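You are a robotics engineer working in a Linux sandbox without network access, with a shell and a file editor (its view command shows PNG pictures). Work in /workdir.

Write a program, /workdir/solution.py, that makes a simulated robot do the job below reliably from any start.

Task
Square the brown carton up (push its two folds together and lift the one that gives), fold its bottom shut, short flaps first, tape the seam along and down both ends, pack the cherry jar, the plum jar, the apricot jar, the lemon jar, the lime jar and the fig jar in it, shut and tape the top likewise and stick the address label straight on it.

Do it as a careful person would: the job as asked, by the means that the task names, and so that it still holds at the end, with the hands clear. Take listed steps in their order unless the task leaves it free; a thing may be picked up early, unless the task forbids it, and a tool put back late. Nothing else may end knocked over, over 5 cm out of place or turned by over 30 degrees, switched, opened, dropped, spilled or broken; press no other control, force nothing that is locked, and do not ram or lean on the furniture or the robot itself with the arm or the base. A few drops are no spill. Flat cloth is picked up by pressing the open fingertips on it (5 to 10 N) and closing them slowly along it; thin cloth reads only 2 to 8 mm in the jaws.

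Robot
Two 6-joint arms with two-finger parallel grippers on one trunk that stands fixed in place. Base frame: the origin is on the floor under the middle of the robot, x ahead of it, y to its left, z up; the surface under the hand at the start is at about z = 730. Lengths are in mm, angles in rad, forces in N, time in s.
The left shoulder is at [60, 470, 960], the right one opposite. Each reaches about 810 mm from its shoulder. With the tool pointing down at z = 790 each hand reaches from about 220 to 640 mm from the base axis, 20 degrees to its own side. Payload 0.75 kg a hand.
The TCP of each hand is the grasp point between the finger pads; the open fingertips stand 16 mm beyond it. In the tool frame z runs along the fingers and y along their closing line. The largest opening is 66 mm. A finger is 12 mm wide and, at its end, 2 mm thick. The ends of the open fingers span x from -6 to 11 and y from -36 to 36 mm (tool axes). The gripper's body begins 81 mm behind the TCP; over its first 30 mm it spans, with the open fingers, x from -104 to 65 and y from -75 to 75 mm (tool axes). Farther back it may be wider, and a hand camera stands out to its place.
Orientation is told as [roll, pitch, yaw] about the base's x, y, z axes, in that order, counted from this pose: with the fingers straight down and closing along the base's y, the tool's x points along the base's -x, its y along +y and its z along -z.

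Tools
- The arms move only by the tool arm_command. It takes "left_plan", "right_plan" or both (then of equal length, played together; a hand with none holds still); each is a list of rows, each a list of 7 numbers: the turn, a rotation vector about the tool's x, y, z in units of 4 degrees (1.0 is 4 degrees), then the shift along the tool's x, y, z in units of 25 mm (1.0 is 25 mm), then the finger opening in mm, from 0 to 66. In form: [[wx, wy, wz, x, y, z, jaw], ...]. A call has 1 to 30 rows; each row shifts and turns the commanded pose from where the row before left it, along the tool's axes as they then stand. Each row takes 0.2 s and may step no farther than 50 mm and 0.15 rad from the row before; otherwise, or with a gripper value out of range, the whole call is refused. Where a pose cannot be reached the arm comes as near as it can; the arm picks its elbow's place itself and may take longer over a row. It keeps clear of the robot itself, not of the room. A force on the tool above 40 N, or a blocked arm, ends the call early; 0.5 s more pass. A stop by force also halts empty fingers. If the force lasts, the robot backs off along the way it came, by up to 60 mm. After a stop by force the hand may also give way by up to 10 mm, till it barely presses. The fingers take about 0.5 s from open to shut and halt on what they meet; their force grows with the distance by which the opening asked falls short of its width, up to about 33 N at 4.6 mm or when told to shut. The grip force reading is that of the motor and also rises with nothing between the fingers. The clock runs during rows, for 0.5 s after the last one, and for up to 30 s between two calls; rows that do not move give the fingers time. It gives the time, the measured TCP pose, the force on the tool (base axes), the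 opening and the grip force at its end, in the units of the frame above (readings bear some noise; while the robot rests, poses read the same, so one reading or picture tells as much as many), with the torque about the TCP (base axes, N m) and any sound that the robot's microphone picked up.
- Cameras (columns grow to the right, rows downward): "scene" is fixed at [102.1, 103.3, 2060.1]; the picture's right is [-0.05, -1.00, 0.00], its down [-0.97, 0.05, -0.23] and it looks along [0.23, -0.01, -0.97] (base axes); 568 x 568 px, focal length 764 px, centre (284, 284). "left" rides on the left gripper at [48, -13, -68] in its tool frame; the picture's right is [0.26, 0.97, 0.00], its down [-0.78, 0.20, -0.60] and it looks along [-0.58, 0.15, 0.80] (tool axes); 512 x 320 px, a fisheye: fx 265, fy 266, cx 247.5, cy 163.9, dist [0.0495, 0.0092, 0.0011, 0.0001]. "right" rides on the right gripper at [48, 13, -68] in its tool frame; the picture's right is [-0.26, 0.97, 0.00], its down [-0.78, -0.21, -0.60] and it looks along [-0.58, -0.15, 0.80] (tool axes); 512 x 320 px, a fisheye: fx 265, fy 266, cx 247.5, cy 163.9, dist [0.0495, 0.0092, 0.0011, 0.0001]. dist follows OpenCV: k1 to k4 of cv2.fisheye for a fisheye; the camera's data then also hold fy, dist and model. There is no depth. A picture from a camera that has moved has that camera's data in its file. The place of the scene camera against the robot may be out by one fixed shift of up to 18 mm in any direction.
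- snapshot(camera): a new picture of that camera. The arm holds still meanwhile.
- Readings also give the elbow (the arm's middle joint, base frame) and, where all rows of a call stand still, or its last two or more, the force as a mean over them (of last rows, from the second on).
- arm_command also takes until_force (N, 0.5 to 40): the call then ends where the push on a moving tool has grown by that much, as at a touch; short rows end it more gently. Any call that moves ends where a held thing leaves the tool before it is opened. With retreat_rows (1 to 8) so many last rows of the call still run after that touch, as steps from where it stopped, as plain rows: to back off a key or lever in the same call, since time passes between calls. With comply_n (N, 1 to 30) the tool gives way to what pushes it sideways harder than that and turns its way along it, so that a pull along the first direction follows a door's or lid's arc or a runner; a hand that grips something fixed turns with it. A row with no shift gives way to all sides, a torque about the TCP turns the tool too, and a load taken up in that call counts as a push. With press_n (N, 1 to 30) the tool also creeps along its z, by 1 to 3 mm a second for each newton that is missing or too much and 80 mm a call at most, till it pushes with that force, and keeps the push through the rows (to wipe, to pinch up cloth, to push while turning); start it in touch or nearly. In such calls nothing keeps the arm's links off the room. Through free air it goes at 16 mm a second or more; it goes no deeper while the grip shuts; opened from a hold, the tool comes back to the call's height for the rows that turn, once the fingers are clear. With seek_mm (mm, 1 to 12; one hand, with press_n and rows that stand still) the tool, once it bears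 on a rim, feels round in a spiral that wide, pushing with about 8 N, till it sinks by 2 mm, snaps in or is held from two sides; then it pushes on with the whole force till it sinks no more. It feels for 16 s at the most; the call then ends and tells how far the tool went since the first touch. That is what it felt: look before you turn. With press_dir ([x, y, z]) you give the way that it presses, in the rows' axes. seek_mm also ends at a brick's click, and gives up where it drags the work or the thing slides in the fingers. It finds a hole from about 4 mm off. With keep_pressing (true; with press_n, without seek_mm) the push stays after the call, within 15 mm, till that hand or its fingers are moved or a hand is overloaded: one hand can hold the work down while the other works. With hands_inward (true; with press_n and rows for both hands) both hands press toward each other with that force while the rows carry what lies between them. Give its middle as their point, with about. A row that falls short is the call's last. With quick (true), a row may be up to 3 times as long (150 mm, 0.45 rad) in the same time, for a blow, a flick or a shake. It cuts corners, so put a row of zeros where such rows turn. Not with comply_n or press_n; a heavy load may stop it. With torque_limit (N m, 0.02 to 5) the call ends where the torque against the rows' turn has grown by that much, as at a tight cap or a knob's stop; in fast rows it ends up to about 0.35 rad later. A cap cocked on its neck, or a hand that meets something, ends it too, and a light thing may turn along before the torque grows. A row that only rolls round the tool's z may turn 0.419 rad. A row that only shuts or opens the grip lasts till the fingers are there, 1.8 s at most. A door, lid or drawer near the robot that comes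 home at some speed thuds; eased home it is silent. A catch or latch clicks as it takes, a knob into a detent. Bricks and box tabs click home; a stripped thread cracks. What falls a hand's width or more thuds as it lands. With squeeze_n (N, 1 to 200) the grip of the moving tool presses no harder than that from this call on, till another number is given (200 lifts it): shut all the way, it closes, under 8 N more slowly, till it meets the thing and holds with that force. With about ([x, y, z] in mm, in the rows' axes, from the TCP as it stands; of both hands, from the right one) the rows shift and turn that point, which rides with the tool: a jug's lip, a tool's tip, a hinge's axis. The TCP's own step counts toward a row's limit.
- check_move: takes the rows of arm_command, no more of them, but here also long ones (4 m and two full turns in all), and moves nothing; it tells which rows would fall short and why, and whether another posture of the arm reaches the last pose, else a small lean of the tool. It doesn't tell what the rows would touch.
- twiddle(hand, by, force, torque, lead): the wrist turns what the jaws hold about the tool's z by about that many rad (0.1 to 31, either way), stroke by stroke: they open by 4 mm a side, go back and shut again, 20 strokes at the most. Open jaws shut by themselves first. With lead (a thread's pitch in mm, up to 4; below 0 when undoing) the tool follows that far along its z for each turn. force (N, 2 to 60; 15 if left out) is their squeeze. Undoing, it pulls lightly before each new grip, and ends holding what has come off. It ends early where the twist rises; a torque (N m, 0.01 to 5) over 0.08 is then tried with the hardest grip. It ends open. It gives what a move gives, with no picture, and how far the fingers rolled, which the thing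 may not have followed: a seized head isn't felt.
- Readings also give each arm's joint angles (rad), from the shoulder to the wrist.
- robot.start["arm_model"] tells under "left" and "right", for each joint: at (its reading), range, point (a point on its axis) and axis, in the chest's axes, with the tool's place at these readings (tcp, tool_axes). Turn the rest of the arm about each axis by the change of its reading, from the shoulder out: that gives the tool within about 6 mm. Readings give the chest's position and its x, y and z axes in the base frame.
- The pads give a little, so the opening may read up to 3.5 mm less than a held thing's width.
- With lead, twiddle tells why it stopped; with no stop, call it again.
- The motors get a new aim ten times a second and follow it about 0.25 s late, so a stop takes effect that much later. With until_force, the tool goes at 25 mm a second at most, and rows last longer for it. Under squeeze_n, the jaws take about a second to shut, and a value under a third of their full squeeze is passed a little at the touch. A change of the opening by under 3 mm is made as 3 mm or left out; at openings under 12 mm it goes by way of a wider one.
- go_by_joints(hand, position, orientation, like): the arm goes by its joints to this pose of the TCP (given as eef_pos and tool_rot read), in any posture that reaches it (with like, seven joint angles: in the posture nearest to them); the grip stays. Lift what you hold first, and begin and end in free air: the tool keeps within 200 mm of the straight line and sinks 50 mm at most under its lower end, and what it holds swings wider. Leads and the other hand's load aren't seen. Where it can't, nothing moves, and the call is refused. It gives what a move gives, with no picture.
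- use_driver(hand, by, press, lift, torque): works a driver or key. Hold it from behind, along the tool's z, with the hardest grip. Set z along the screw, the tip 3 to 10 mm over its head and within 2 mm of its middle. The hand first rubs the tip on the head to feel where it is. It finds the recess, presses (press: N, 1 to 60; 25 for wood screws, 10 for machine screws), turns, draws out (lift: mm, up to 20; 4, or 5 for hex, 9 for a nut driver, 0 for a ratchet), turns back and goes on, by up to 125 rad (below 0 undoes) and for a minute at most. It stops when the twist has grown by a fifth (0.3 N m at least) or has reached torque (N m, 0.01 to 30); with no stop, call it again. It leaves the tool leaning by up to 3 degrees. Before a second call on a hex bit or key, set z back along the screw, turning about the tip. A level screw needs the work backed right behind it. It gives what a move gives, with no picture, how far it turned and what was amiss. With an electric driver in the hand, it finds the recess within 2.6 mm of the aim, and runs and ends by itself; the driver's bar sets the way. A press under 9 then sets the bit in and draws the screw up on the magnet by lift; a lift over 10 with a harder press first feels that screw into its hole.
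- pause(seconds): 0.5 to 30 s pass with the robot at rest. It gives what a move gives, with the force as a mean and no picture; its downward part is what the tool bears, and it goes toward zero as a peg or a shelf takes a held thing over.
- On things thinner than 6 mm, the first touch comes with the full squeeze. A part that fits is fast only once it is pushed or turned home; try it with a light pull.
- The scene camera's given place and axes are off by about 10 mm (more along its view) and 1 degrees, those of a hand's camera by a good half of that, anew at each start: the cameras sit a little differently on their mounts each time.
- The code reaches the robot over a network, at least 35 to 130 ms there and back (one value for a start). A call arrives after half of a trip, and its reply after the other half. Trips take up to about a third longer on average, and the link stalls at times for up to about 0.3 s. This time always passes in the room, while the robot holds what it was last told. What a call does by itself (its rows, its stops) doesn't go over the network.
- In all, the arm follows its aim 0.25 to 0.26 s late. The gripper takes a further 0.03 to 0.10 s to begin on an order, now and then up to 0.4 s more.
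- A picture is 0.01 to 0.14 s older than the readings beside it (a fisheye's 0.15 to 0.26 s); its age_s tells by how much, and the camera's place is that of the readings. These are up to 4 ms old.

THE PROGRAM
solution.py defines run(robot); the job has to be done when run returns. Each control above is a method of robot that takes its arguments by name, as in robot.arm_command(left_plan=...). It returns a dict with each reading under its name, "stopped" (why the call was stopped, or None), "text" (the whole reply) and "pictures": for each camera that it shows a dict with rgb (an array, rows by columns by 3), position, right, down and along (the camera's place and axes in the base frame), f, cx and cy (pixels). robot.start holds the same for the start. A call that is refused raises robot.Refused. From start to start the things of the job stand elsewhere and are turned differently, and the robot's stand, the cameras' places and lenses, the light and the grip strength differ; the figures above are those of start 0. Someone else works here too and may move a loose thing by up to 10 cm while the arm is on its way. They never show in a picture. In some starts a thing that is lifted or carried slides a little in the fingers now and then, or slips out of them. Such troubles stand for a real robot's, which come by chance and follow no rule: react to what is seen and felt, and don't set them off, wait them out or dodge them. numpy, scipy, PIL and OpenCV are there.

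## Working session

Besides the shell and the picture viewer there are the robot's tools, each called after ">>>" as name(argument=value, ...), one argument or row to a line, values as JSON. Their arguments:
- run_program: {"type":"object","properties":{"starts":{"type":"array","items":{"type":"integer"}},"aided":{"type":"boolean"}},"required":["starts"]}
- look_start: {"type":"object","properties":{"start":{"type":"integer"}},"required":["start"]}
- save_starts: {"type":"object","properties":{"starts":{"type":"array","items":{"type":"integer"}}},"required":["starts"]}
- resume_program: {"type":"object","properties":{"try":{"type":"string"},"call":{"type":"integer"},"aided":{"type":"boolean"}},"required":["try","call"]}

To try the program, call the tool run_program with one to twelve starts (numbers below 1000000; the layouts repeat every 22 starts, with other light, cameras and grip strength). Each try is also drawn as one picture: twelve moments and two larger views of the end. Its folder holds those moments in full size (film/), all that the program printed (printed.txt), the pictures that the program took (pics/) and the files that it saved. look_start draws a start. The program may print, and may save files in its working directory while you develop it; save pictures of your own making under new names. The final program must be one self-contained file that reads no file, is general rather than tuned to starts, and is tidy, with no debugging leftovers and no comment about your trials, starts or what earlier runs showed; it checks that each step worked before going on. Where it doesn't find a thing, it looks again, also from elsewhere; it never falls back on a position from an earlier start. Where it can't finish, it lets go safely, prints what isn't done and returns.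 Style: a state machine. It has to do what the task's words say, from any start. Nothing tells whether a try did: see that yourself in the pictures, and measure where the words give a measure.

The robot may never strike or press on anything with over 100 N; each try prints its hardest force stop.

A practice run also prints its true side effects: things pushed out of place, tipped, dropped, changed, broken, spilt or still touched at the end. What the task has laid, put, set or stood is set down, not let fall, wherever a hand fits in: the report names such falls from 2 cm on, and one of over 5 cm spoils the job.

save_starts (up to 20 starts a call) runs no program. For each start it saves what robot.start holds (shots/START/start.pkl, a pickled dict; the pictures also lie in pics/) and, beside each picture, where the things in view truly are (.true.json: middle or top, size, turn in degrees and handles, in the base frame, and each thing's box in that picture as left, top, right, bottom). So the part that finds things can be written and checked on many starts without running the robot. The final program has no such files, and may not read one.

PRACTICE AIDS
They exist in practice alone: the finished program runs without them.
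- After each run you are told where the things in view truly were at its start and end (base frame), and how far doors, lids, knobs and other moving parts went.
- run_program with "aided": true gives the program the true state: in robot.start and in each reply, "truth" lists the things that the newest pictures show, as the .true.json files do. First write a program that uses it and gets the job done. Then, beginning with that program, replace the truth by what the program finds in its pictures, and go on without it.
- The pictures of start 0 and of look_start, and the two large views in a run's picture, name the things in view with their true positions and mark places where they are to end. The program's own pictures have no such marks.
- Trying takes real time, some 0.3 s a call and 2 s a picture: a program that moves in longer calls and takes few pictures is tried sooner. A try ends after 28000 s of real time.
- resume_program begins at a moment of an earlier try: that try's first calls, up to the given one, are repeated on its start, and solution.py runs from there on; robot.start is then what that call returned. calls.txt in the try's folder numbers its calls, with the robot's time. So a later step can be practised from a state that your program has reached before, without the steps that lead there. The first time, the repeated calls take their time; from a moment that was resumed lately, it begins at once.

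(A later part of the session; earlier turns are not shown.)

```bash
cd /workdir && sed -n 1,400p src/f_job.py
```

```text
# ---------------------------------------------------------------- the job

SURVEY = {'left': [(0.3, 0.7, 0.8, 0.1, 1.8, -1.3), (0.6, 0.9, 0.6, 1.0, 1.6, 0.7), (0.8, 0.1, 2.1, 1.5, 0.5, 0.0),
                   (1.1, 0.3, 1.7, -0.2, 0.6, -0.9), (1.4, 0.8, 0.8, -0.6, 1.6, 0.2)],
          'right': [(1.5, 0.8, 0.9, -1.1, 1.7, -1.4), (1.3, 0.5, 1.4, -0.6, 1.8, 0.1), (1.0, -0.1, 2.3, -1.0, 0.5, -0.7),
                    (0.6, 0.0, 2.0, 1.1, 0.5, 0.0), (0.4, 0.5, 1.2, 0.2, 1.6, -1.2)]}
FLAT_PLACE = pose([392, 195, TABLE], turn(Z, -12))  # where both arms can square the carton
FOLD_PLACE = (350, 115, 48)  # x, y and yaw at which both arms can fold the flaps of the standing carton
TAPE_PLACE = (347, 55, 30)
FLIP_PLACE = (385, 90, 12)
PACK_PLACE = (344, 2, 44)
SHUT_PLACE = (360, 54, 35)
OPEN_CARTON = Standing(*PACK_PLACE, 0, -44, -44, -44, -44, rim=TABLE + CARD + DEEP)
FLAT_HALF = vec(DEEP / 2 + FLAP, (LONG + SHORT) / 2, 0)


def near_place(p, *places):
    """Whether a jar at p stands too near to the standing carton at one of the places."""
    offsets = [np.abs((p - (x, y, 0)) @ turn(Z, yaw))[:2] for x, y, yaw in places]
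    return any(np.linalg.norm(np.maximum(offset - (LONG / 2, SHORT / 2), 0)) < 52 for offset in offsets)


def in_the_way(p, flat):
    """Whether a jar at p stands where the carton or the hands will have to be, with the flat carton's middle at flat."""
    for t in (0, 0.3, 0.6, 1):
        a, b, _ = apply(inv(blend(flat, FLAT_PLACE, t)), p)
        if abs(a) < 152 and abs(b) < 201 or abs(a) < 50 and abs(b) < 275:
            return True
    return near_place(p, FOLD_PLACE, TAPE_PLACE, FLIP_PLACE, PACK_PLACE)


JAR_IN_HAND = vec(2, 0, 4)
# Places in the carton: along, across and the floor's height; then the hand's heading and lean that keep it off the walls.
SLOTS = [(0, 29, 3, 232, -6), (0, -29, 3, 52, -6), (64, 33, 7, 224, -14), (64, -33, 7, 136, -14), (-64, 33, 7, -44, -14), (-64, -33, 7, 44, -14)]


def jar_hold(lid, yaw, lean):
    """The pose in which a hand holds a jar by its top, leaning toward the heading yaw."""
    R = aim(leaning(level(yaw), lean), level(yaw + 90))
    return pose(lid - 9 * Z - R @ JAR_IN_HAND, R)


def jar_paths(lid, lean, blocks):
    """The clear ways down to a jar's place with the hand leaning so."""
    holds = [jar_hold(lid, yaw, lean) for yaw in range(0, 360, 15)]
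    paths = [[shifted(backed(T, 40), 55 * Z), shifted(backed(T, 40), 25 * Z), backed(T, 30), T] for T in holds]
    return [path for path in paths if is_clear(path, blocks)]


def slot_paths(carton, side, slot):
    """The ways down to a place in the carton; the hand may come leaning, for more reach."""
    u, v, floor, yaw, lean = slot
    lid = apply(carton.T, [u, v, 0]) * (1, 1, 0) + (LID_LEVEL + floor + 1) * Z
    T, axis = jar_hold(lid, carton.yaw + yaw, lean), cross(lid - shoulder(side), Z)
    return [[shifted(about(lid, axis, tilt) @ T, 175 * Z), shifted(about(lid, axis, tilt / 3) @ T, 115 * Z), shifted(T, 60 * Z), T]
            for tilt in (0, 12, 24)]


class Job:
    tries = 0

    def __init__(self, robot):
        self.rig, self.jars, self.packed, self.carton = Traveller(robot), {}, {}, None

    def survey(self):
        rig = self.rig
        for side in SIDE:
            rig.go_by_joints(side, PARK)
        pictures = [rig.picture('scene')]
        for left, right in zip(SURVEY['left'], SURVEY['right']):
            rig.travel(66, left=vec(*left), right=vec(*right))
            pictures += [rig.picture(side) for side in SIDE]
        rig.park()
        self.jars = calibrate(rig, pictures)
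        for arm in rig.arms.values():
            arm.goal = arm.goal + arm.offset
        self.look()
        self.find_label()
        return 'make_room'

    def find_label(self):
        guess = spot_label(self.scene)
        self.label = None if guess is None else trace_label(self.scene, guess)
        if self.label is None:
            raise Trouble('the label is not to be seen')
        self.rig.blocks['feeder'] = feeder_blocks(self.label)[0]

    # ------------------------------------------------------------ handling jars

    def spot_jar(self, picture, name):
        """Where a picture shows a jar: at its old place or, if it has been moved, where no other one is known to be."""
        lid = trace_lid(picture, self.jars[name])
        if lid and lid_misfit(lid[1], name) < 1.5:
            return lid[0]
        strays = [(p, colour) for p, colour in find_lids(picture) if lid_misfit(colour, name) < 1
                  and all(np.linalg.norm(p - known) > 25 for other, known in self.jars.items() if other != name)]
        return min(strays, key=lambda lid: lid_misfit(lid[1], name) + np.linalg.norm(lid[0] - self.jars[name]) / 300, default=[None])[0]

    def find_jar(self, name, side):
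        """Where a jar is now, as the hand's camera sees it or, failing that, the scene camera."""
        for camera in (side, 'scene'):
            if camera == 'scene':
                self.rig.park()
            place = self.spot_jar(self.rig.picture(camera), name)
            if place is not None:
                return place
        raise Trouble(f'the {name} jar is not to be seen')

    def free_spots(self):
        return bare_spots(self.scene)

    def obstacles(self, name, carton=None):
        """What a hand must keep off when it takes the named jar."""
        jars = [Block(pose(p - 40 * Z), [0, 0, 20], JAR_RADIUS + 2) for other, p in self.jars.items() if other != name]
        return [*(carton or self.carton).parts, *feeder_blocks(self.label), *jars]

    def holds(self, lid, blocks):
        """The hands and leans with which a jar can be taken from a place."""
        ways = [(lean, jar_paths(lid, lean, blocks)) for lean in (12, 28, -28, 42, -42)]
        return [(side, lean) for lean, paths in ways for side in ('right', 'left') if self.rig.can(side, paths, 0.2)]

    def stays_in_reach(self, lid):
        """Whether a jar can still be taken from a place when the carton stands open."""
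        return bool(self.holds(lid, [*OPEN_CARTON.parts, *feeder_blocks(self.label)]))

    def follow_jars(self):
        """Note where the scene camera sees a jar that is no longer in its old place."""
        for name, old in self.jars.items():
            place = self.spot_jar(self.scene, name)
            if place is not None and 8 < np.linalg.norm(place - old) < 150:
                self.jars[name] = place

    def take_jar(self, name, side, lean):
        rig = self.rig
        rig.park(other(side))
        for _ in range(3):
            path, = rig.begin(66, **{side: jar_paths(self.jars[name], lean, self.obstacles(name))})
            rig.move(**{side: path[1]}, mm=20)
            shift = self.find_jar(name, side) - self.jars[name]
            self.jars[name] = self.jars[name] + shift
            if np.linalg.norm(shift) < 12 and apart(rig[side].aimed, path[1])[0] < 1:
                break
        else:
            raise Trouble(f'the {name} jar is not where it was seen')
        path = [shifted(T, shift) for T in path]
        rig.move(**{side: path[2:]}, mm=16, hold=1)
        self.note('at jar')
        rig.grip(side, 0, hold=2)
        rig.loads[side] = [[0, 0, 17, 30]]
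        rig.move(**{side: path[-2::-1]}, mm=20)
        self.note('lifted')
        if rig[side].gap < 38:
            raise Trouble(f'the {name} jar is not in the hand')

    def set_jar(self, side, path, jaw):
        rig = self.rig
        rig.move(**{side: path[1:-1]}, mm=20)
        rig.settle(side, within=2.5)
        rig.move(**{side: path[-1]}, mm=12, hold=1)
        self.note('jar down')
        held = rig[side].gap > 38
        rig.grip(side, jaw, hold=1)
        rig.loads[side] = ()
        rig.move(**{side: path[-2::-1]}, mm=22)
        if not held:
            raise Trouble('the jar has slipped out of the hand')

    def move_jar(self, name, *wishes):
        """Stand a jar on the nearest free spot that meets the first wish that can be met; False if there is none."""
        rig, blocks = self.rig, self.obstacles(name)
        holds = self.holds(self.jars[name], blocks)
        spots = sorted((spot for spot in self.free_spots() if all(np.linalg.norm(spot - p) > 70 for other, p in self.jars.items() if other != name)),
                       key=lambda spot: np.linalg.norm(spot - self.jars[name]))
        for spot in (spot for wish in wishes for spot in spots if holds and wish(spot)):
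            for side, lean in holds:
                paths = jar_paths(spot, lean, blocks)
                if rig.can(side, paths, 0.2):
                    self.take_jar(name, side, lean)
                    self.set_jar(side, *rig.begin(**{side: paths}), jaw=62)
                    self.jars[name] = spot
                    return True
        return False

    def clear_away(self, hinders):
        """Move one jar that hinders, or that would be out of reach for packing; False if none can or need be moved."""
        self.follow_jars()
        for name, p in sorted(self.jars.items(), key=lambda jar: jar[1][1]):
            if hinders(p) or not self.stays_in_reach(p):
                wishes = [lambda spot: not hinders(spot) and self.way_to_pack(name, spot, OPEN_CARTON, SLOTS[2:]),
                          lambda spot: not hinders(spot) and self.stays_in_reach(spot),
                          lambda spot: hinders(p) and not hinders(spot)]
                if self.move_jar(name, *wishes):
                    self.look()
                    return True
        return False

    def make_room(self):
        flat = self.carton.middle
        return 'make_room' if self.clear_away(lambda p: in_the_way(p, flat)) else 'slide'

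    # ------------------------------------------------------------ setting the carton up

    def slide(self):
        """If the flat carton lies far off, push it nearer with two fingertips astride a corner."""
        rig, flat = self.rig, self.carton.middle
        way = (FLAT_PLACE - flat)[:3, 3] * (1, 1, 0)
        if np.linalg.norm(way) < (110 if way[0] > 0 else 90):
            return 'square'
        corner = max((vec(a, b, 0) for a in (-1, 1) for b in (-1, 1)), key=lambda c: -way @ flat[:3, :3] @ (c * FLAT_HALF))
        inward = -unit(flat[:3, :3] @ corner)
        touch = apply(flat, corner * FLAT_HALF) * (1, 1, 0) + TABLE * Z + 28 * inward
        side = 'left' if touch[1] > 0 else 'right'
        start = tip(touch, aim(-Z, cross(Z, inward)))
        path = [shifted(start, 55 * Z - 22 * inward), shifted(start, -22 * inward), start, shifted(start, 0.8 * way)]
        path, = rig.begin(66, **{side: either_roll(path)})
        rig.move(**{side: shifted(path[1], 6 * Z)}, mm=15, hold=1)
        depth, = rig.touch_down(side)
        rig.move(**{side: [shifted(T, (8 - depth) * Z) for T in path[2:]]}, mm=12)
        self.note('pushed')
        rig.move(**{side: shifted(path[-1], 55 * Z - 15 * inward)}, mm=20)
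        self.expect(Lying(*(self.carton.values + (*(0.8 * way[:2]), 0, 0))))
        self.look()
        return 'make_room'

    def square(self):
        """Push the folds together, follow the one that rises, and bend the walls well past square so that they stay.

        The flat carton buckles only if it is pushed between its two layers. So each hand stands on the table,
        leaning such that one corner of a fingertip is as high as the middle of its fold.
        """
        rig, found, G = self.rig, self.carton.T, FLAT_PLACE @ pose(-40 * Y)
        gap = (13, 16, 10)[self.tries % 3]
        corners = vec(6, 0, 16), vec(0, gap / 2 + 2, 16)

        def hands(way, opening, squeeze, left_lean, right_lean, roll=90, left_up=0, right_up=150, lift=0):
            wall, F, R = vec(0, -cos(opening), sin(opening)), blend(found, G, way), blend(found, G, max(way, 0.3))[:3, :3]
            points = (106 - squeeze) * Y + left_up * wall + (2.5 + lift) * Z, (squeeze - 105) * Y + right_up * wall + (gap + 4) * sin(28) * Z
            axes = R @ turn(X, -left_lean) @ turn(Z, roll) @ DOWN, R @ turn(X, right_lean) @ DOWN
            return [pose(apply(F, p) - A @ corner, A) for p, A, corner in zip(points, axes, (corners[0] * (roll / 90, 1, 1), corners[1]))]

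        stages = [(0, 0, -17, 11, 28), (0, 0, -9, 11, 28), (0, 0, 4, 11, 28), (0, 3, 3, 11, 28, 90, 0, 150, 1), (0, 15, 3, 11, 28, 90, 0, 150, 3),
                  (0, 30, 3, 11, 30, 90, 0, 148, 5), (0.5, 55, 3, 15, 38, 90, 0, 146, 6), (1, 75, 3, 26, 45, 90, 0, 143, 6),
                  (1, 80, -3, 36, 45, 30, 25, 141), (1, 84, -2, 50, 45, 0, 40, 141), (1, 100, 0, 65, 45, 0, 55, 140),
                  (1, 120, 0, 70, 45, 0, 60, 140)]
        left, right = zip(*[hands(*stage) for stage in stages])
        rig.begin({'left': 0, 'right': gap}, left=[[shifted(left[0], 60 * Z), *left]], right=[[shifted(right[0], 60 * Z), *right]])
        rig.move(left=shifted(left[0], 6 * Z), right=shifted(right[0], 6 * Z), mm=15, hold=1)
        left, right = [[shifted(T, (7.2 - depth) * Z) for T in path] for path, depth in zip((left, right), rig.touch_down(*SIDE))]
        self.note('down')

        def span():
            return np.linalg.norm(apply(rig['left'].at, corners[0]) - apply(rig['right'].at, corners[1]))

        def squeeze(force):
            return {side: -SIDE[side] * force * found[:3, 1] for side in SIDE}

        rig.move(left=[shifted(left[0], 3 * Z), left[1]], right=[shifted(right[0], 3 * Z), right[1]], mm=8, hold=1)
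        rig.settle(*SIDE, within=0.8)
        self.note('near')
        rig.move(left=left[2], right=right[2], mm=5, hold=1)
        flat = span()
        self.note('touch')
        rig.move(left=[left[3]] * 4, right=[right[3]] * 4, push=squeeze(20), hold=2)
        self.note(f'squeezed {flat:.0f} {span():.0f}')
        rig.move(left=left[4:6], right=right[4:6], mm=7, push=squeeze(12), hold=1)
        self.note(f'30 {span():.0f}')
        rig.move(left=left[6:8], right=right[6:8], mm=9, deg=4, push=NO_PUSH)
        self.note('75')
        rig.move(left=left[8:10], right=right[8:10], mm=9, deg=7)
        self.note('84')
        rig.move(left=left[10:], right=right[10:], mm=9, deg=4)
        self.note('120')
        across = G[:3, 1]
        rig.move(left=[shifted(left[-1], 22 * across + 10 * Z), shifted(left[-1], 90 * across + 110 * Z)], mm=25)
        rig.move(right=shifted(right[-1], 30 * across - 35 * Z), mm=8, hold=15)
        self.note('135')
        rig.move(right=[shifted(right[-1], b * across + z * Z) for b, z in ((20, -5), (-10, 30), (-50, 70), (-100, 110))], mm=9)
        self.expect(Lying(*G[:2, 3], heading(G[:3, 0]), 88))
        self.look()
        return 'stand'

    def stand(self):
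        """Take the upper bottom flap and stand the carton on its top end."""
        rig, lying = self.rig, self.carton
        start, yaw = lying.middle[:3, 3], lying.values[2]

        def hand(t):
            a = 90 * t
            middle = start + (FOLD_PLACE - start) * t * t
            middle[2] = TABLE + 76 * cos(a) + 131 * sin(a) + 22 * min(1, 3 * t)
            tube = pose(middle, turn(Z, yaw + (FOLD_PLACE[2] - 90 - yaw) * t * t) @ turn(Y, a))
            pitch = turn(Y, 19 - 17 * t)
            return tube @ pose([-113, lying.slope[1] / 2, 74.5], aim(pitch @ level(-8), pitch @ Z))

        path = [hand(t) for t in np.linspace(0, 1, 13)]
        path[0], path[1] = shifted(path[0], 13 * Z), shifted(path[1], 5 * Z)
        rig.begin(45, left=[[backed(path[0], 45), *path]])
        rig.move(left=path[0], mm=15, hold=1)
        self.pinch('left')
        rig.move(left=path[1:], mm=18, deg=4)
        self.note('turned')
        rig.move(left=shifted(path[-1], -24 * Z), mm=8, hold=1)
        self.note('set')
        rig.grip('left', 45, hold=1)
        rig.move(left=shifted(path[-1], 30 * Z) @ pose(0 * Z, turn(X, -18)), mm=20)
        self.expect(Standing(*FOLD_PLACE, 0, 0, 0, 0, 0, rim=TABLE + FLAP + DEEP))
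        self.look()
        return 'crease'

    def pinch(self, side):
        self.rig.grip(side, 0, hold=2)
        self.note('pinched')

    def expect(self, carton):
        self.carton = carton
        self.rig.blocks['carton'] = carton.block()

    # ------------------------------------------------------------ folding an end shut

    def crease(self):
        """Bend each short flap in between the long ones, where it keeps the carton square."""
        rig = self.rig
        for i in SHORT_FLAPS:
            carton = self.carton
            if carton.flaps[i] > 12:
                continue
            placed = Standing(*FOLD_PLACE, carton.skew / 2, *carton.flaps, rim=carton.rim)
            flaps = [carton.flap(i)] + [placed.flap(i, a) for a in (carton.flaps[i], 16, 32, 48, 35, 21)]
            path = [flap @ pose(60 * Z, DOWN) for flap in flaps]
            path, = rig.begin(40, left=either_roll([backed(path[0], 55), *path, backed(path[-1], 55)]))
            rig.move(left=path[1], mm=20, hold=1)
            self.pinch('left')
            rig.move(left=path[2:-1], mm=12, deg=4)
            rig.grip('left', 40, hold=1)
            rig.move(left=path[-1], mm=25)
            self.expect(placed.folded({i: 20}))
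            self.look()
        return 'fold_short'

    def fingertip(self, i, angle, lean, along=0.0):
        """The pose in which shut fingers bear on the outside of a flap that is at this angle."""
        inward = -self.carton.flap(i, 0)[:3, 1]
        return tip(apply(self.carton.flap(i, angle), [along, 0, 53 if i in SHORT_FLAPS else 48]), aim(leaning(inward, lean), cross(Z, inward)))

    def push_paths(self, side, i, start, last, rest, leans, along=0.0):
        """A fingertip's ways as it comes down outside a flap, pushes it in, lets it come back gently and leaves it."""
        angles, paths = (*np.linspace(max(start - 25, -35), last, 10), *np.linspace(last, rest - 22, 5)), []
        for steeper in (0, 10, 20):
            path = [self.fingertip(i, a, np.interp(a, (70, last), leans) - steeper, along) for a in angles]
            outside = shifted(path[0], max(FLAP * sin(-start) - 10, 0) * self.carton.flap(i, 0)[:3, 1])
            paths.append([shifted(outside, 50 * Z), outside, *path, shifted(path[-1], 80 * Z)])
        return self.rig.prefer(side, paths)

    def push_pair(self, flaps, last, rest, leans):
        """Push two opposite flaps in at once, so that the carton stays put."""
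        rig = self.rig
        left, right = rig.begin(0, **{side: self.push_paths(side, i, self.carton.flaps[i], last, rest, leans) for side, i in zip(SIDE, flaps)})
        for part, mm, rows in ((slice(1, 2), 20, 0), (slice(2, 12), 10, 15), (slice(12, 17), 7, 0), (slice(17, 18), 25, 0)):
            rig.move(left=left[part], right=right[part], mm=mm, hold=rows)
            self.note('pair')
        self.expect(self.carton.folded(dict.fromkeys(flaps, rest)))
        self.look()

    def fold_short(self):
        """Bend the short flaps as far as they go, so that they stay nearly level."""
        self.push_pair(SHORT_FLAPS, *((136, 78) if self.packed else (150, 82)), (45, 30))
        return 'raise_long' if self.packed else 'fold_long'

    def fold_over(self):
        """Fold the top's long flaps over the short ones, which the jars keep from being bent far enough to stay level.

        The right hand takes the first long flap loosely and so deep that its inner fingertip holds the near short flap down.
        """
        rig, carton = self.rig, self.carton
        roll = [carton.flap(1, a) @ tip([-46, 0, 5], aim(leaning(X, 53), Y)) for a in np.linspace(carton.flaps[1] / 2, 48, 6)]
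        hold = [self.fingertip(0, a, 25, 10) for a in (60, 100)]
        above = shifted(hold[1], 115 * Z - 10 * carton.u)
        roll, = rig.begin(40, right=either_roll([shifted(backed(roll[0], 70), 12 * Z), shifted(roll[0], 20 * Z), *roll, backed(roll[-1], 100)]))
        rig.move(right=roll[1:3], mm=12, hold=1)
        rig.grip('right', 10, hold=1)
        self.note('caged')
        rig.begin(0, left=[[above, *hold]])
        rig.move(left=hold, mm=15, hold=1)
        self.note('held')
        rig.move(right=roll[3:6], mm=8, deg=3.5)
        self.note('28')
        rig.move(right=roll[6:-1], mm=8, deg=3.5)
        self.note('46')
        rig.move(left=above, mm=20)
        first, = rig.begin(left=self.push_paths('left', 1, 38, 94, 51, (45, 45), 20))
        rig.move(left=first[1:6], mm=15)
        self.note('taken')
        rig.grip('right', 20, hold=1)
        rig.move(right=roll[-1], mm=15)
        self.note('out')
        rig.move(left=first[6:12], mm=8)
        rig.move(left=[first[11]] * 2, push=-14 * Z)
        self.note('pinned')
```

```bash
cd /workdir && sed -n 401,740p src/f_job.py
```

```text
        second, = rig.begin(0, right=self.push_paths('right', 3, carton.flaps[3], 98, 51, (45, 50)))
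        rig.move(right=second[1], mm=20)
        rig.move(right=second[2:12], mm=10, hold=15)
        self.note('both')
        rig.move(left=first[12:17], right=second[12:17], mm=7, push=NO_PUSH)
        rig.move(left=first[17], right=second[17], mm=25)
        self.expect(carton.folded({0: 87, 1: 51, 2: 87, 3: 51}))
        self.look()
        return 'fetch_gun'

    def roll_flap(self, i, angle):
        """The right hand's pose as it holds a long flap by its near end."""
        end = 1 if i == 1 else -1
        return self.carton.flap(i, angle) @ pose([-88 * end, 0, 56], aim(leaning(end * X, 65), -end * Y))

    def fold_long(self):
        """Roll the first long flap in while the other hand keeps the far short flap out of its way."""
        rig, carton = self.rig, self.carton
        roll = [self.roll_flap(3, a) for a in np.linspace(carton.flaps[3], 55, 5)] + [self.roll_flap(3, 72)]
        hold = [self.fingertip(0, a, lean, -10) for a, lean in ((60, 40), (100, 35))]
        rig.begin(40, right=[[backed(roll[0], 60), *roll]])
        rig.move(right=roll[0], mm=15, hold=1)
        self.pinch('right')
        rig.begin(0, left=[[shifted(hold[0], 70 * Z), *hold]])
        rig.move(left=hold, mm=15, hold=1)
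        self.note('held')
        rig.move(right=roll[1:-1], mm=8, deg=3.5)
        self.note('55')
        rig.move(left=[shifted(hold[1], 25 * carton.u + 30 * Z), shifted(hold[1], 30 * carton.u + 30 * carton.v + 120 * Z)], mm=20)
        rig.park('left')
        rig.move(right=[roll[-1], self.roll_flap(3, 50)], mm=8, deg=4)
        self.expect(Standing(*TAPE_PLACE, carton.skew, 85, carton.flaps[1], 85, 31, rim=carton.rim))
        rig.move(right=[self.roll_flap(3, 50), self.roll_flap(3, 43)], mm=12, deg=3, hold=1)
        rig.grip('right', 25, hold=1)
        rig.move(right=backed(rig['right'].aimed, 60), mm=20)
        self.look()
        return 'fold_last'

    def fold_last(self):
        rig, carton = self.rig, self.carton
        roll = [self.roll_flap(1, a) for a in (*np.linspace(carton.flaps[1], 72, 6), 38)]
        roll, = rig.begin(40, right=either_roll([backed(roll[0], 60), *roll, backed(roll[-1], 60)]))
        rig.move(right=roll[1], mm=15, hold=1)
        self.pinch('right')
        rig.move(right=roll[2:-1], mm=8, deg=4)
        rig.grip('right', 25, hold=1)
        rig.move(right=roll[-1], mm=20)
        self.expect(carton.folded({1: 31}))
        self.look()
        return 'press_long'

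    def press_long(self):
        self.push_pair(LONG_FLAPS, 98, 51, (45, 50))
        return 'fetch_gun'

    # ------------------------------------------------------------ taping

    def gun_path(self, gun):
        """From a view over the roll down to the handle; a little askew where the wrist would be at its end."""
        for askew in (0, 4, -4, 8, -8, 12, -12):
            grasp = gun @ GUN_GRASP
            grasp = about(grasp[:3, 3], Z, askew) @ grasp
            path = [shifted(grasp, 40 * gun[:3, 0] + 170 * Z), shifted(grasp, 100 * Z), shifted(grasp, 45 * Z), grasp]
            if self.rig.can('left', [path], 0.08):
                return path
        raise Trouble('the tape gun is out of reach')

    def fetch_gun(self):
        rig = self.rig
        gun = self.find_gun()
        for _ in range(3):
            rig.begin(56, left=[self.gun_path(gun)])
            gun, last = self.find_gun(close=True), gun
            if apart(gun, last)[0] < 25:
                break
        path = self.gun_path(gun)
        grasp = path[-1]
        rig.begin(left=[path[1:]])
        rig.move(left=path[2:], mm=16, hold=1)
        self.pinch('left')
        self.gun_home = grasp
        rig.move(left=shifted(grasp, 190 * Z), mm=15, hold=1)
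        self.feel_gun()
        return 'aim_gun'

    def bar(self, u, v, height):
        """The pose in which the right fingers lie across the top of the carton."""
        return self.carton.T @ tip([u + 10, v, 8 + height], turn(Z, -15) @ aim(leaning(Y, 62), X))

    def roller(self, stage):
        """The left hand's pose and its push at a stage of the roller's way; the gun yields a little in the grip."""
        u, height, slant, along, up = stage
        force, back = vec(along, 0, up), -vec(cos(slant), 0, sin(slant))
        gun = pose([u, 0, height], aim(Y, cross(Y, back)))
        hand = gun @ inv(self.gun_grip)
        torque = cross(gun[:3, 3] - hand[:3, 3], force)[1] / 1000
        return self.carton.T @ about(hand[:3, 3], Y, -GRIP_YIELD * torque) @ hand, -self.carton.T[:3, :3] @ force

    def aim_gun(self):
        self.rig.begin(left=[[self.roller(stage)[0] for part in ROLLER_WAY.values() for stage in part]])
        self.feel_gun()
        self.note('aimed')
        return 'hold_shut'

    def hold_shut(self):
        rig = self.rig
        path = [self.bar(50, 38, 85), self.bar(50, 38, 55), self.bar(50, 24, 0)]
        rig.begin(30, right=[path])
        rig.move(right=path[1], mm=20)
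        rig.move(right=path[2], mm=8, push=-10 * Z)
        rig.move(right=[path[2]] * 3, push=-22 * Z, hold=1)
        self.note('held')
        return 'tape'

    def roll(self, stages, mm):
        for stage in stages:
            hand, push = self.roller(stage)
            self.rig.move(left=between(self.rig['left'].aimed, hand, 4), push=push, mm=mm, deg=4)
            self.note(str(stage[:2]))

    def tape(self):
        rig = self.rig
        self.look(park=False)
        rig['left'].bearing = self.gun_grip[:3, 3]
        for part, stages in ROLLER_WAY.items():
            if part == 'second half':
                rig.move(right=self.bar(50, 24, 18), mm=10, push=NO_PUSH)
                rig.move(right=[self.bar(50, -50, 18), self.bar(0, -50, 18)], mm=20)
                rig.move(right=self.bar(0, -50, 0), mm=6, push=-22 * Z, hold=1)
            free = not any(stages[-1][3:])
            self.roll(stages, 16 if free else 7)
            if free and part != 'away':
                self.feel_gun()
                self.roll(stages[-1:], 16)
                rig.settle('left')
        rig['left'].bearing = np.zeros(3)
        rig.move(right=self.bar(0, -50, 70), mm=15, push=NO_PUSH)
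        rig.park('right')
        self.look(park=False)
        return 'return_gun'

    def return_gun(self):
        rig, home = self.rig, self.gun_home
        rig.begin(left=[[shifted(home, 190 * Z), shifted(home, 150 * Z)]])
        rig.move(left=shifted(home, 2 * Z), mm=12, hold=1)
        self.note('down')
        rig.grip('left', 56, hold=1)
        rig.loads['left'] = ()
        rig.move(left=shifted(home, 110 * Z), mm=25)
        self.look()
        return 'fetch_label' if self.packed else 'flip'

    # ------------------------------------------------------------ turning the carton over and packing it

    def stroke(self, side, quarter):
        """A hand's poses as it comes to a long wall, gives the carton a quarter turn toward itself and leaves it.

        The fingertips have a hold on the card only while they are nearly square to it.
        """
        s, start = SIDE[side], self.carton.values[:3]
        grip = vec(45, 0, -46) if quarter else vec(6, 0, 22)

        def hand(t, lift, half=78):
            a = 90 * (quarter + t)
            x, y, yaw = start + min(a / 90, 1) * (FLIP_PLACE - start)
            height = TABLE + 106 * sin(a) + (131 * cos(a) if a < 90 else -59 * cos(a))
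            tube = pose([x, y, height + lift], turn(Z, yaw)) @ pose(-30 * sin(a) * X, turn(Y, -a))
            return tube @ pose(grip, turn(Y, 90 * (quarter + 1))) @ tip(half * s * Y, aim(leaning(-s * Y, 90 - 7 * t), s * X))

        return [hand(0, 50, 115), hand(0, 0, 98), hand(0, 0), hand(0, 20), *[hand(t, 25) for t in np.linspace(0.125, 1, 8)],
                hand(1, -2), hand(1, 2, 98), hand(1, 50, 115)]

    def flip(self):
        """Press the long walls between both hands and turn the carton over, a quarter turn at a time."""
        rig = self.rig
        for quarter in (0, 1):
            left, right = rig.begin(48, **{side: [self.stroke(side, quarter)] for side in SIDE})
            squeeze = {side: 14 * path[2][:3, 2] for side, path in zip(SIDE, (left, right))}
            rig.move(left=left[1], right=right[1], mm=20)
            rig.move(left=left[2], right=right[2], mm=6)
            rig.move(left=[left[2]] * 3, right=[right[2]] * 3, push=squeeze, hold=1)
            self.note('squeezed')
            rig.move(left=left[3:8], right=right[3:8], mm=10, deg=5)
            self.note('turning')
            rig.move(left=left[8:12], right=right[8:12], mm=10, deg=5)
            self.note('turned')
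            rig.move(left=left[12], right=right[12], mm=6, hold=1)
            self.note('down')
            rig.move(left=left[13], right=right[13], mm=6, push=NO_PUSH)
            rig.move(left=left[14], right=right[14], mm=20)
            self.note('off')
        self.expect(Standing(*FLIP_PLACE, 0, 0, 0, 0, 0, rim=TABLE + CARD + DEEP))
        self.look()
        return 'draw_near'

    def draw(self, place, *angles):
        """Take the carton by its left long flap, bend that flap through the angles, and draw the carton to a place."""
        rig, carton = self.rig, self.carton
        angles = carton.flaps[1], *angles
        placed = Standing(*place, 0, *carton.flaps, rim=carton.rim).folded({1: angles[-1]})
        path = [flap @ pose(60 * Z, DOWN) for flap in (*(carton.flap(1, a) for a in angles), placed.flap(1))]
        path, = rig.begin(40, left=either_roll([backed(path[0], 55), *path, backed(path[-1], 55)]))
        rig.move(left=path[1], mm=20, hold=1)
        self.pinch('left')
        rig.move(left=path[2:-1], mm=12, deg=4, hold=1)
        rig.grip('left', 40, hold=1)
        rig.move(left=path[-1], mm=25)
        self.expect(placed)
        self.look()

    def draw_near(self):
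        """Bring the carton to where both hands reach into it."""
        if self.clear_away(lambda p: near_place(p, *np.linspace(self.carton.values[:3], PACK_PLACE, 3))):
            return 'draw_near'
        self.draw(PACK_PLACE)
        return 'spread'

    def spread(self):
        """Bend the top flaps outward, two opposite ones at a time, to make way for the hands."""
        rig = self.rig
        for flaps in (LONG_FLAPS, SHORT_FLAPS):
            carton, paths = self.carton, {}
            for side, i in zip(SIDE, flaps):
                outward = carton.flap(i, 0)[:3, 1]
                R = aim(leaning(-outward, 20), cross(Z, outward))
                angles = *np.linspace(carton.flaps[i] + 25, -90, 9), -65, -45, -28
                path = [tip(apply(carton.flap(i, a), np.interp(a, (-50, 25), (50, 64)) * Z), R) for a in angles]
                paths[side] = [[shifted(path[0], 50 * Z), *path, shifted(path[-1], 50 * Z)]]
            left, right = rig.begin(60, **paths)
            for part, mm, hold in ((slice(1, 2), 20, 0), (slice(2, 6), 9, 0), (slice(6, 10), 9, 3), (slice(10, 13), 9, 0), (slice(13, 14), 25, 0)):
                rig.move(left=left[part], right=right[part], mm=mm, hold=hold)
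                self.note('spread')
            self.expect(carton.folded(dict.fromkeys(flaps, -44)))
            self.look()
        return 'pack'

    def way_to_pack(self, name, lid, carton, slots):
        """A hand and one of the places in the carton for a jar that stands there, or None."""
        for lean in sorted({slot[-1] for slot in slots}, key=abs):
            paths = jar_paths(lid, lean, self.obstacles(name, carton))
            for side in (side for side in ('right', 'left') if self.rig.can(side, paths, 0.15)):
                for slot in slots:
                    if slot[-1] == lean and self.rig.can(side, slot_paths(carton, side, slot), 0.08):
                        return side, slot
        return None

    def pack(self):
        """Pack the next jar that can be had, if need be by way of a handier spot."""
        if not self.jars:
            return 'fold_short'
        self.follow_jars()
        carton, free = self.carton, [slot for slot in SLOTS if slot not in self.packed.values()]
        for name in (name for name in JARS if name in self.jars):
            way = self.way_to_pack(name, self.jars[name], carton, free)
            if way:
                side, slot = way
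                self.take_jar(name, side, slot[-1])
                self.set_jar(side, *self.rig.begin(**{side: slot_paths(carton, side, slot)}), jaw=55)
                self.packed[name] = slot
                del self.jars[name]
            if way or self.move_jar(name, lambda spot: self.way_to_pack(name, spot, carton, free)):
                self.look()
                return 'pack'
        raise Trouble(f"out of reach: {', '.join(self.jars)}")

    def raise_long(self):
        self.draw(SHUT_PLACE, -25, -8, 12, 12, -2)
        return 'fold_over'

    # ------------------------------------------------------------ the label

    def label_place(self, side):
        """Where the label belongs: on the long flap at the side of the hand that brings it."""
        return self.carton.T @ pose([0, 34 * SIDE[side], 1])

    def label_ways(self):
        """The ways to take the label and lay it on: how well the arm follows, the hand, and its hold."""
        blocks, ways = [self.carton.parts[0], feeder_blocks(self.label)[0], ROOM[2]], []
        for side in SIDE:
            for hold in label_holds(side):
                paths = peel_path(self.label, hold), lay_path(self.label_place(side), hold)
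                if is_clear(paths[0], blocks, HAND_BALLS[2:]):
                    ways.append((min(self.rig.best(side, path) for path in paths), side, hold))
        return ways

    def fetch_label(self):
        rig = self.rig
        self.find_label()
        _, side, hold = max(self.label_ways(), key=lambda way: way[0])
        path, = rig.begin(24, **{side: [peel_path(self.label, hold)]})
        rig.move(**{side: path[1]}, mm=20)
        rig.settle(side)
        rig.picture(side)
        rig.move(**{side: path[2]}, mm=8, hold=1)
        self.pinch(side)
        rig.picture(side)
        rig.move(**{side: path[3]}, mm=6)
        self.note('peeling')
        rig.picture('scene')
        rig.move(**{side: path[4:]}, mm=8)
        self.note('peeled')
        rig.picture(side)
        rig.picture('scene')
        self.label_hand = side, hold
        return 'lay_label'

    def wipe(self, place, along, height):
        """The pose in which open fingertips, leaning so that they glide, bear on the label."""
        return place @ tip([along, 0, height], aim(leaning(-X, 25), -Y))

    def lay_label(self):
        rig, (side, hold) = self.rig, self.label_hand
        place, presser = self.label_place(side), other(side)
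        path, = rig.begin(**{side: [lay_path(place, hold)]})
        rig.picture('scene')
        rig.move(**{side: path[1:-1]}, mm=8, hold=1)
        self.note('laid')
        rig.picture('scene')
        wipe = [self.wipe(place, along, height) for along, height in ((48, 70), (48, 12), (48, 2), (10, 2), (-52, 2), (-52, 70))]
        wipe, = rig.begin(40, **{presser: either_roll(wipe)})
        rig.move(**{presser: wipe[1]}, mm=15)
        rig.move(**{presser: [wipe[2]] * 2}, mm=5, push=-8 * Z)
        rig.move(**{presser: wipe[3]}, mm=8)
        self.note('pressed')
        rig.picture(presser)
        rig.grip(side, 14, hold=1)
        rig.move(**{side: path[-1]}, mm=8)
        self.note('let go')
        rig.picture(presser)
        rig.park(side)
        rig.move(**{presser: wipe[4]}, mm=8)
        rig.move(**{presser: wipe[5]}, mm=15, push=NO_PUSH)
        rig.picture(presser)
        self.look()
        return 'end'
```

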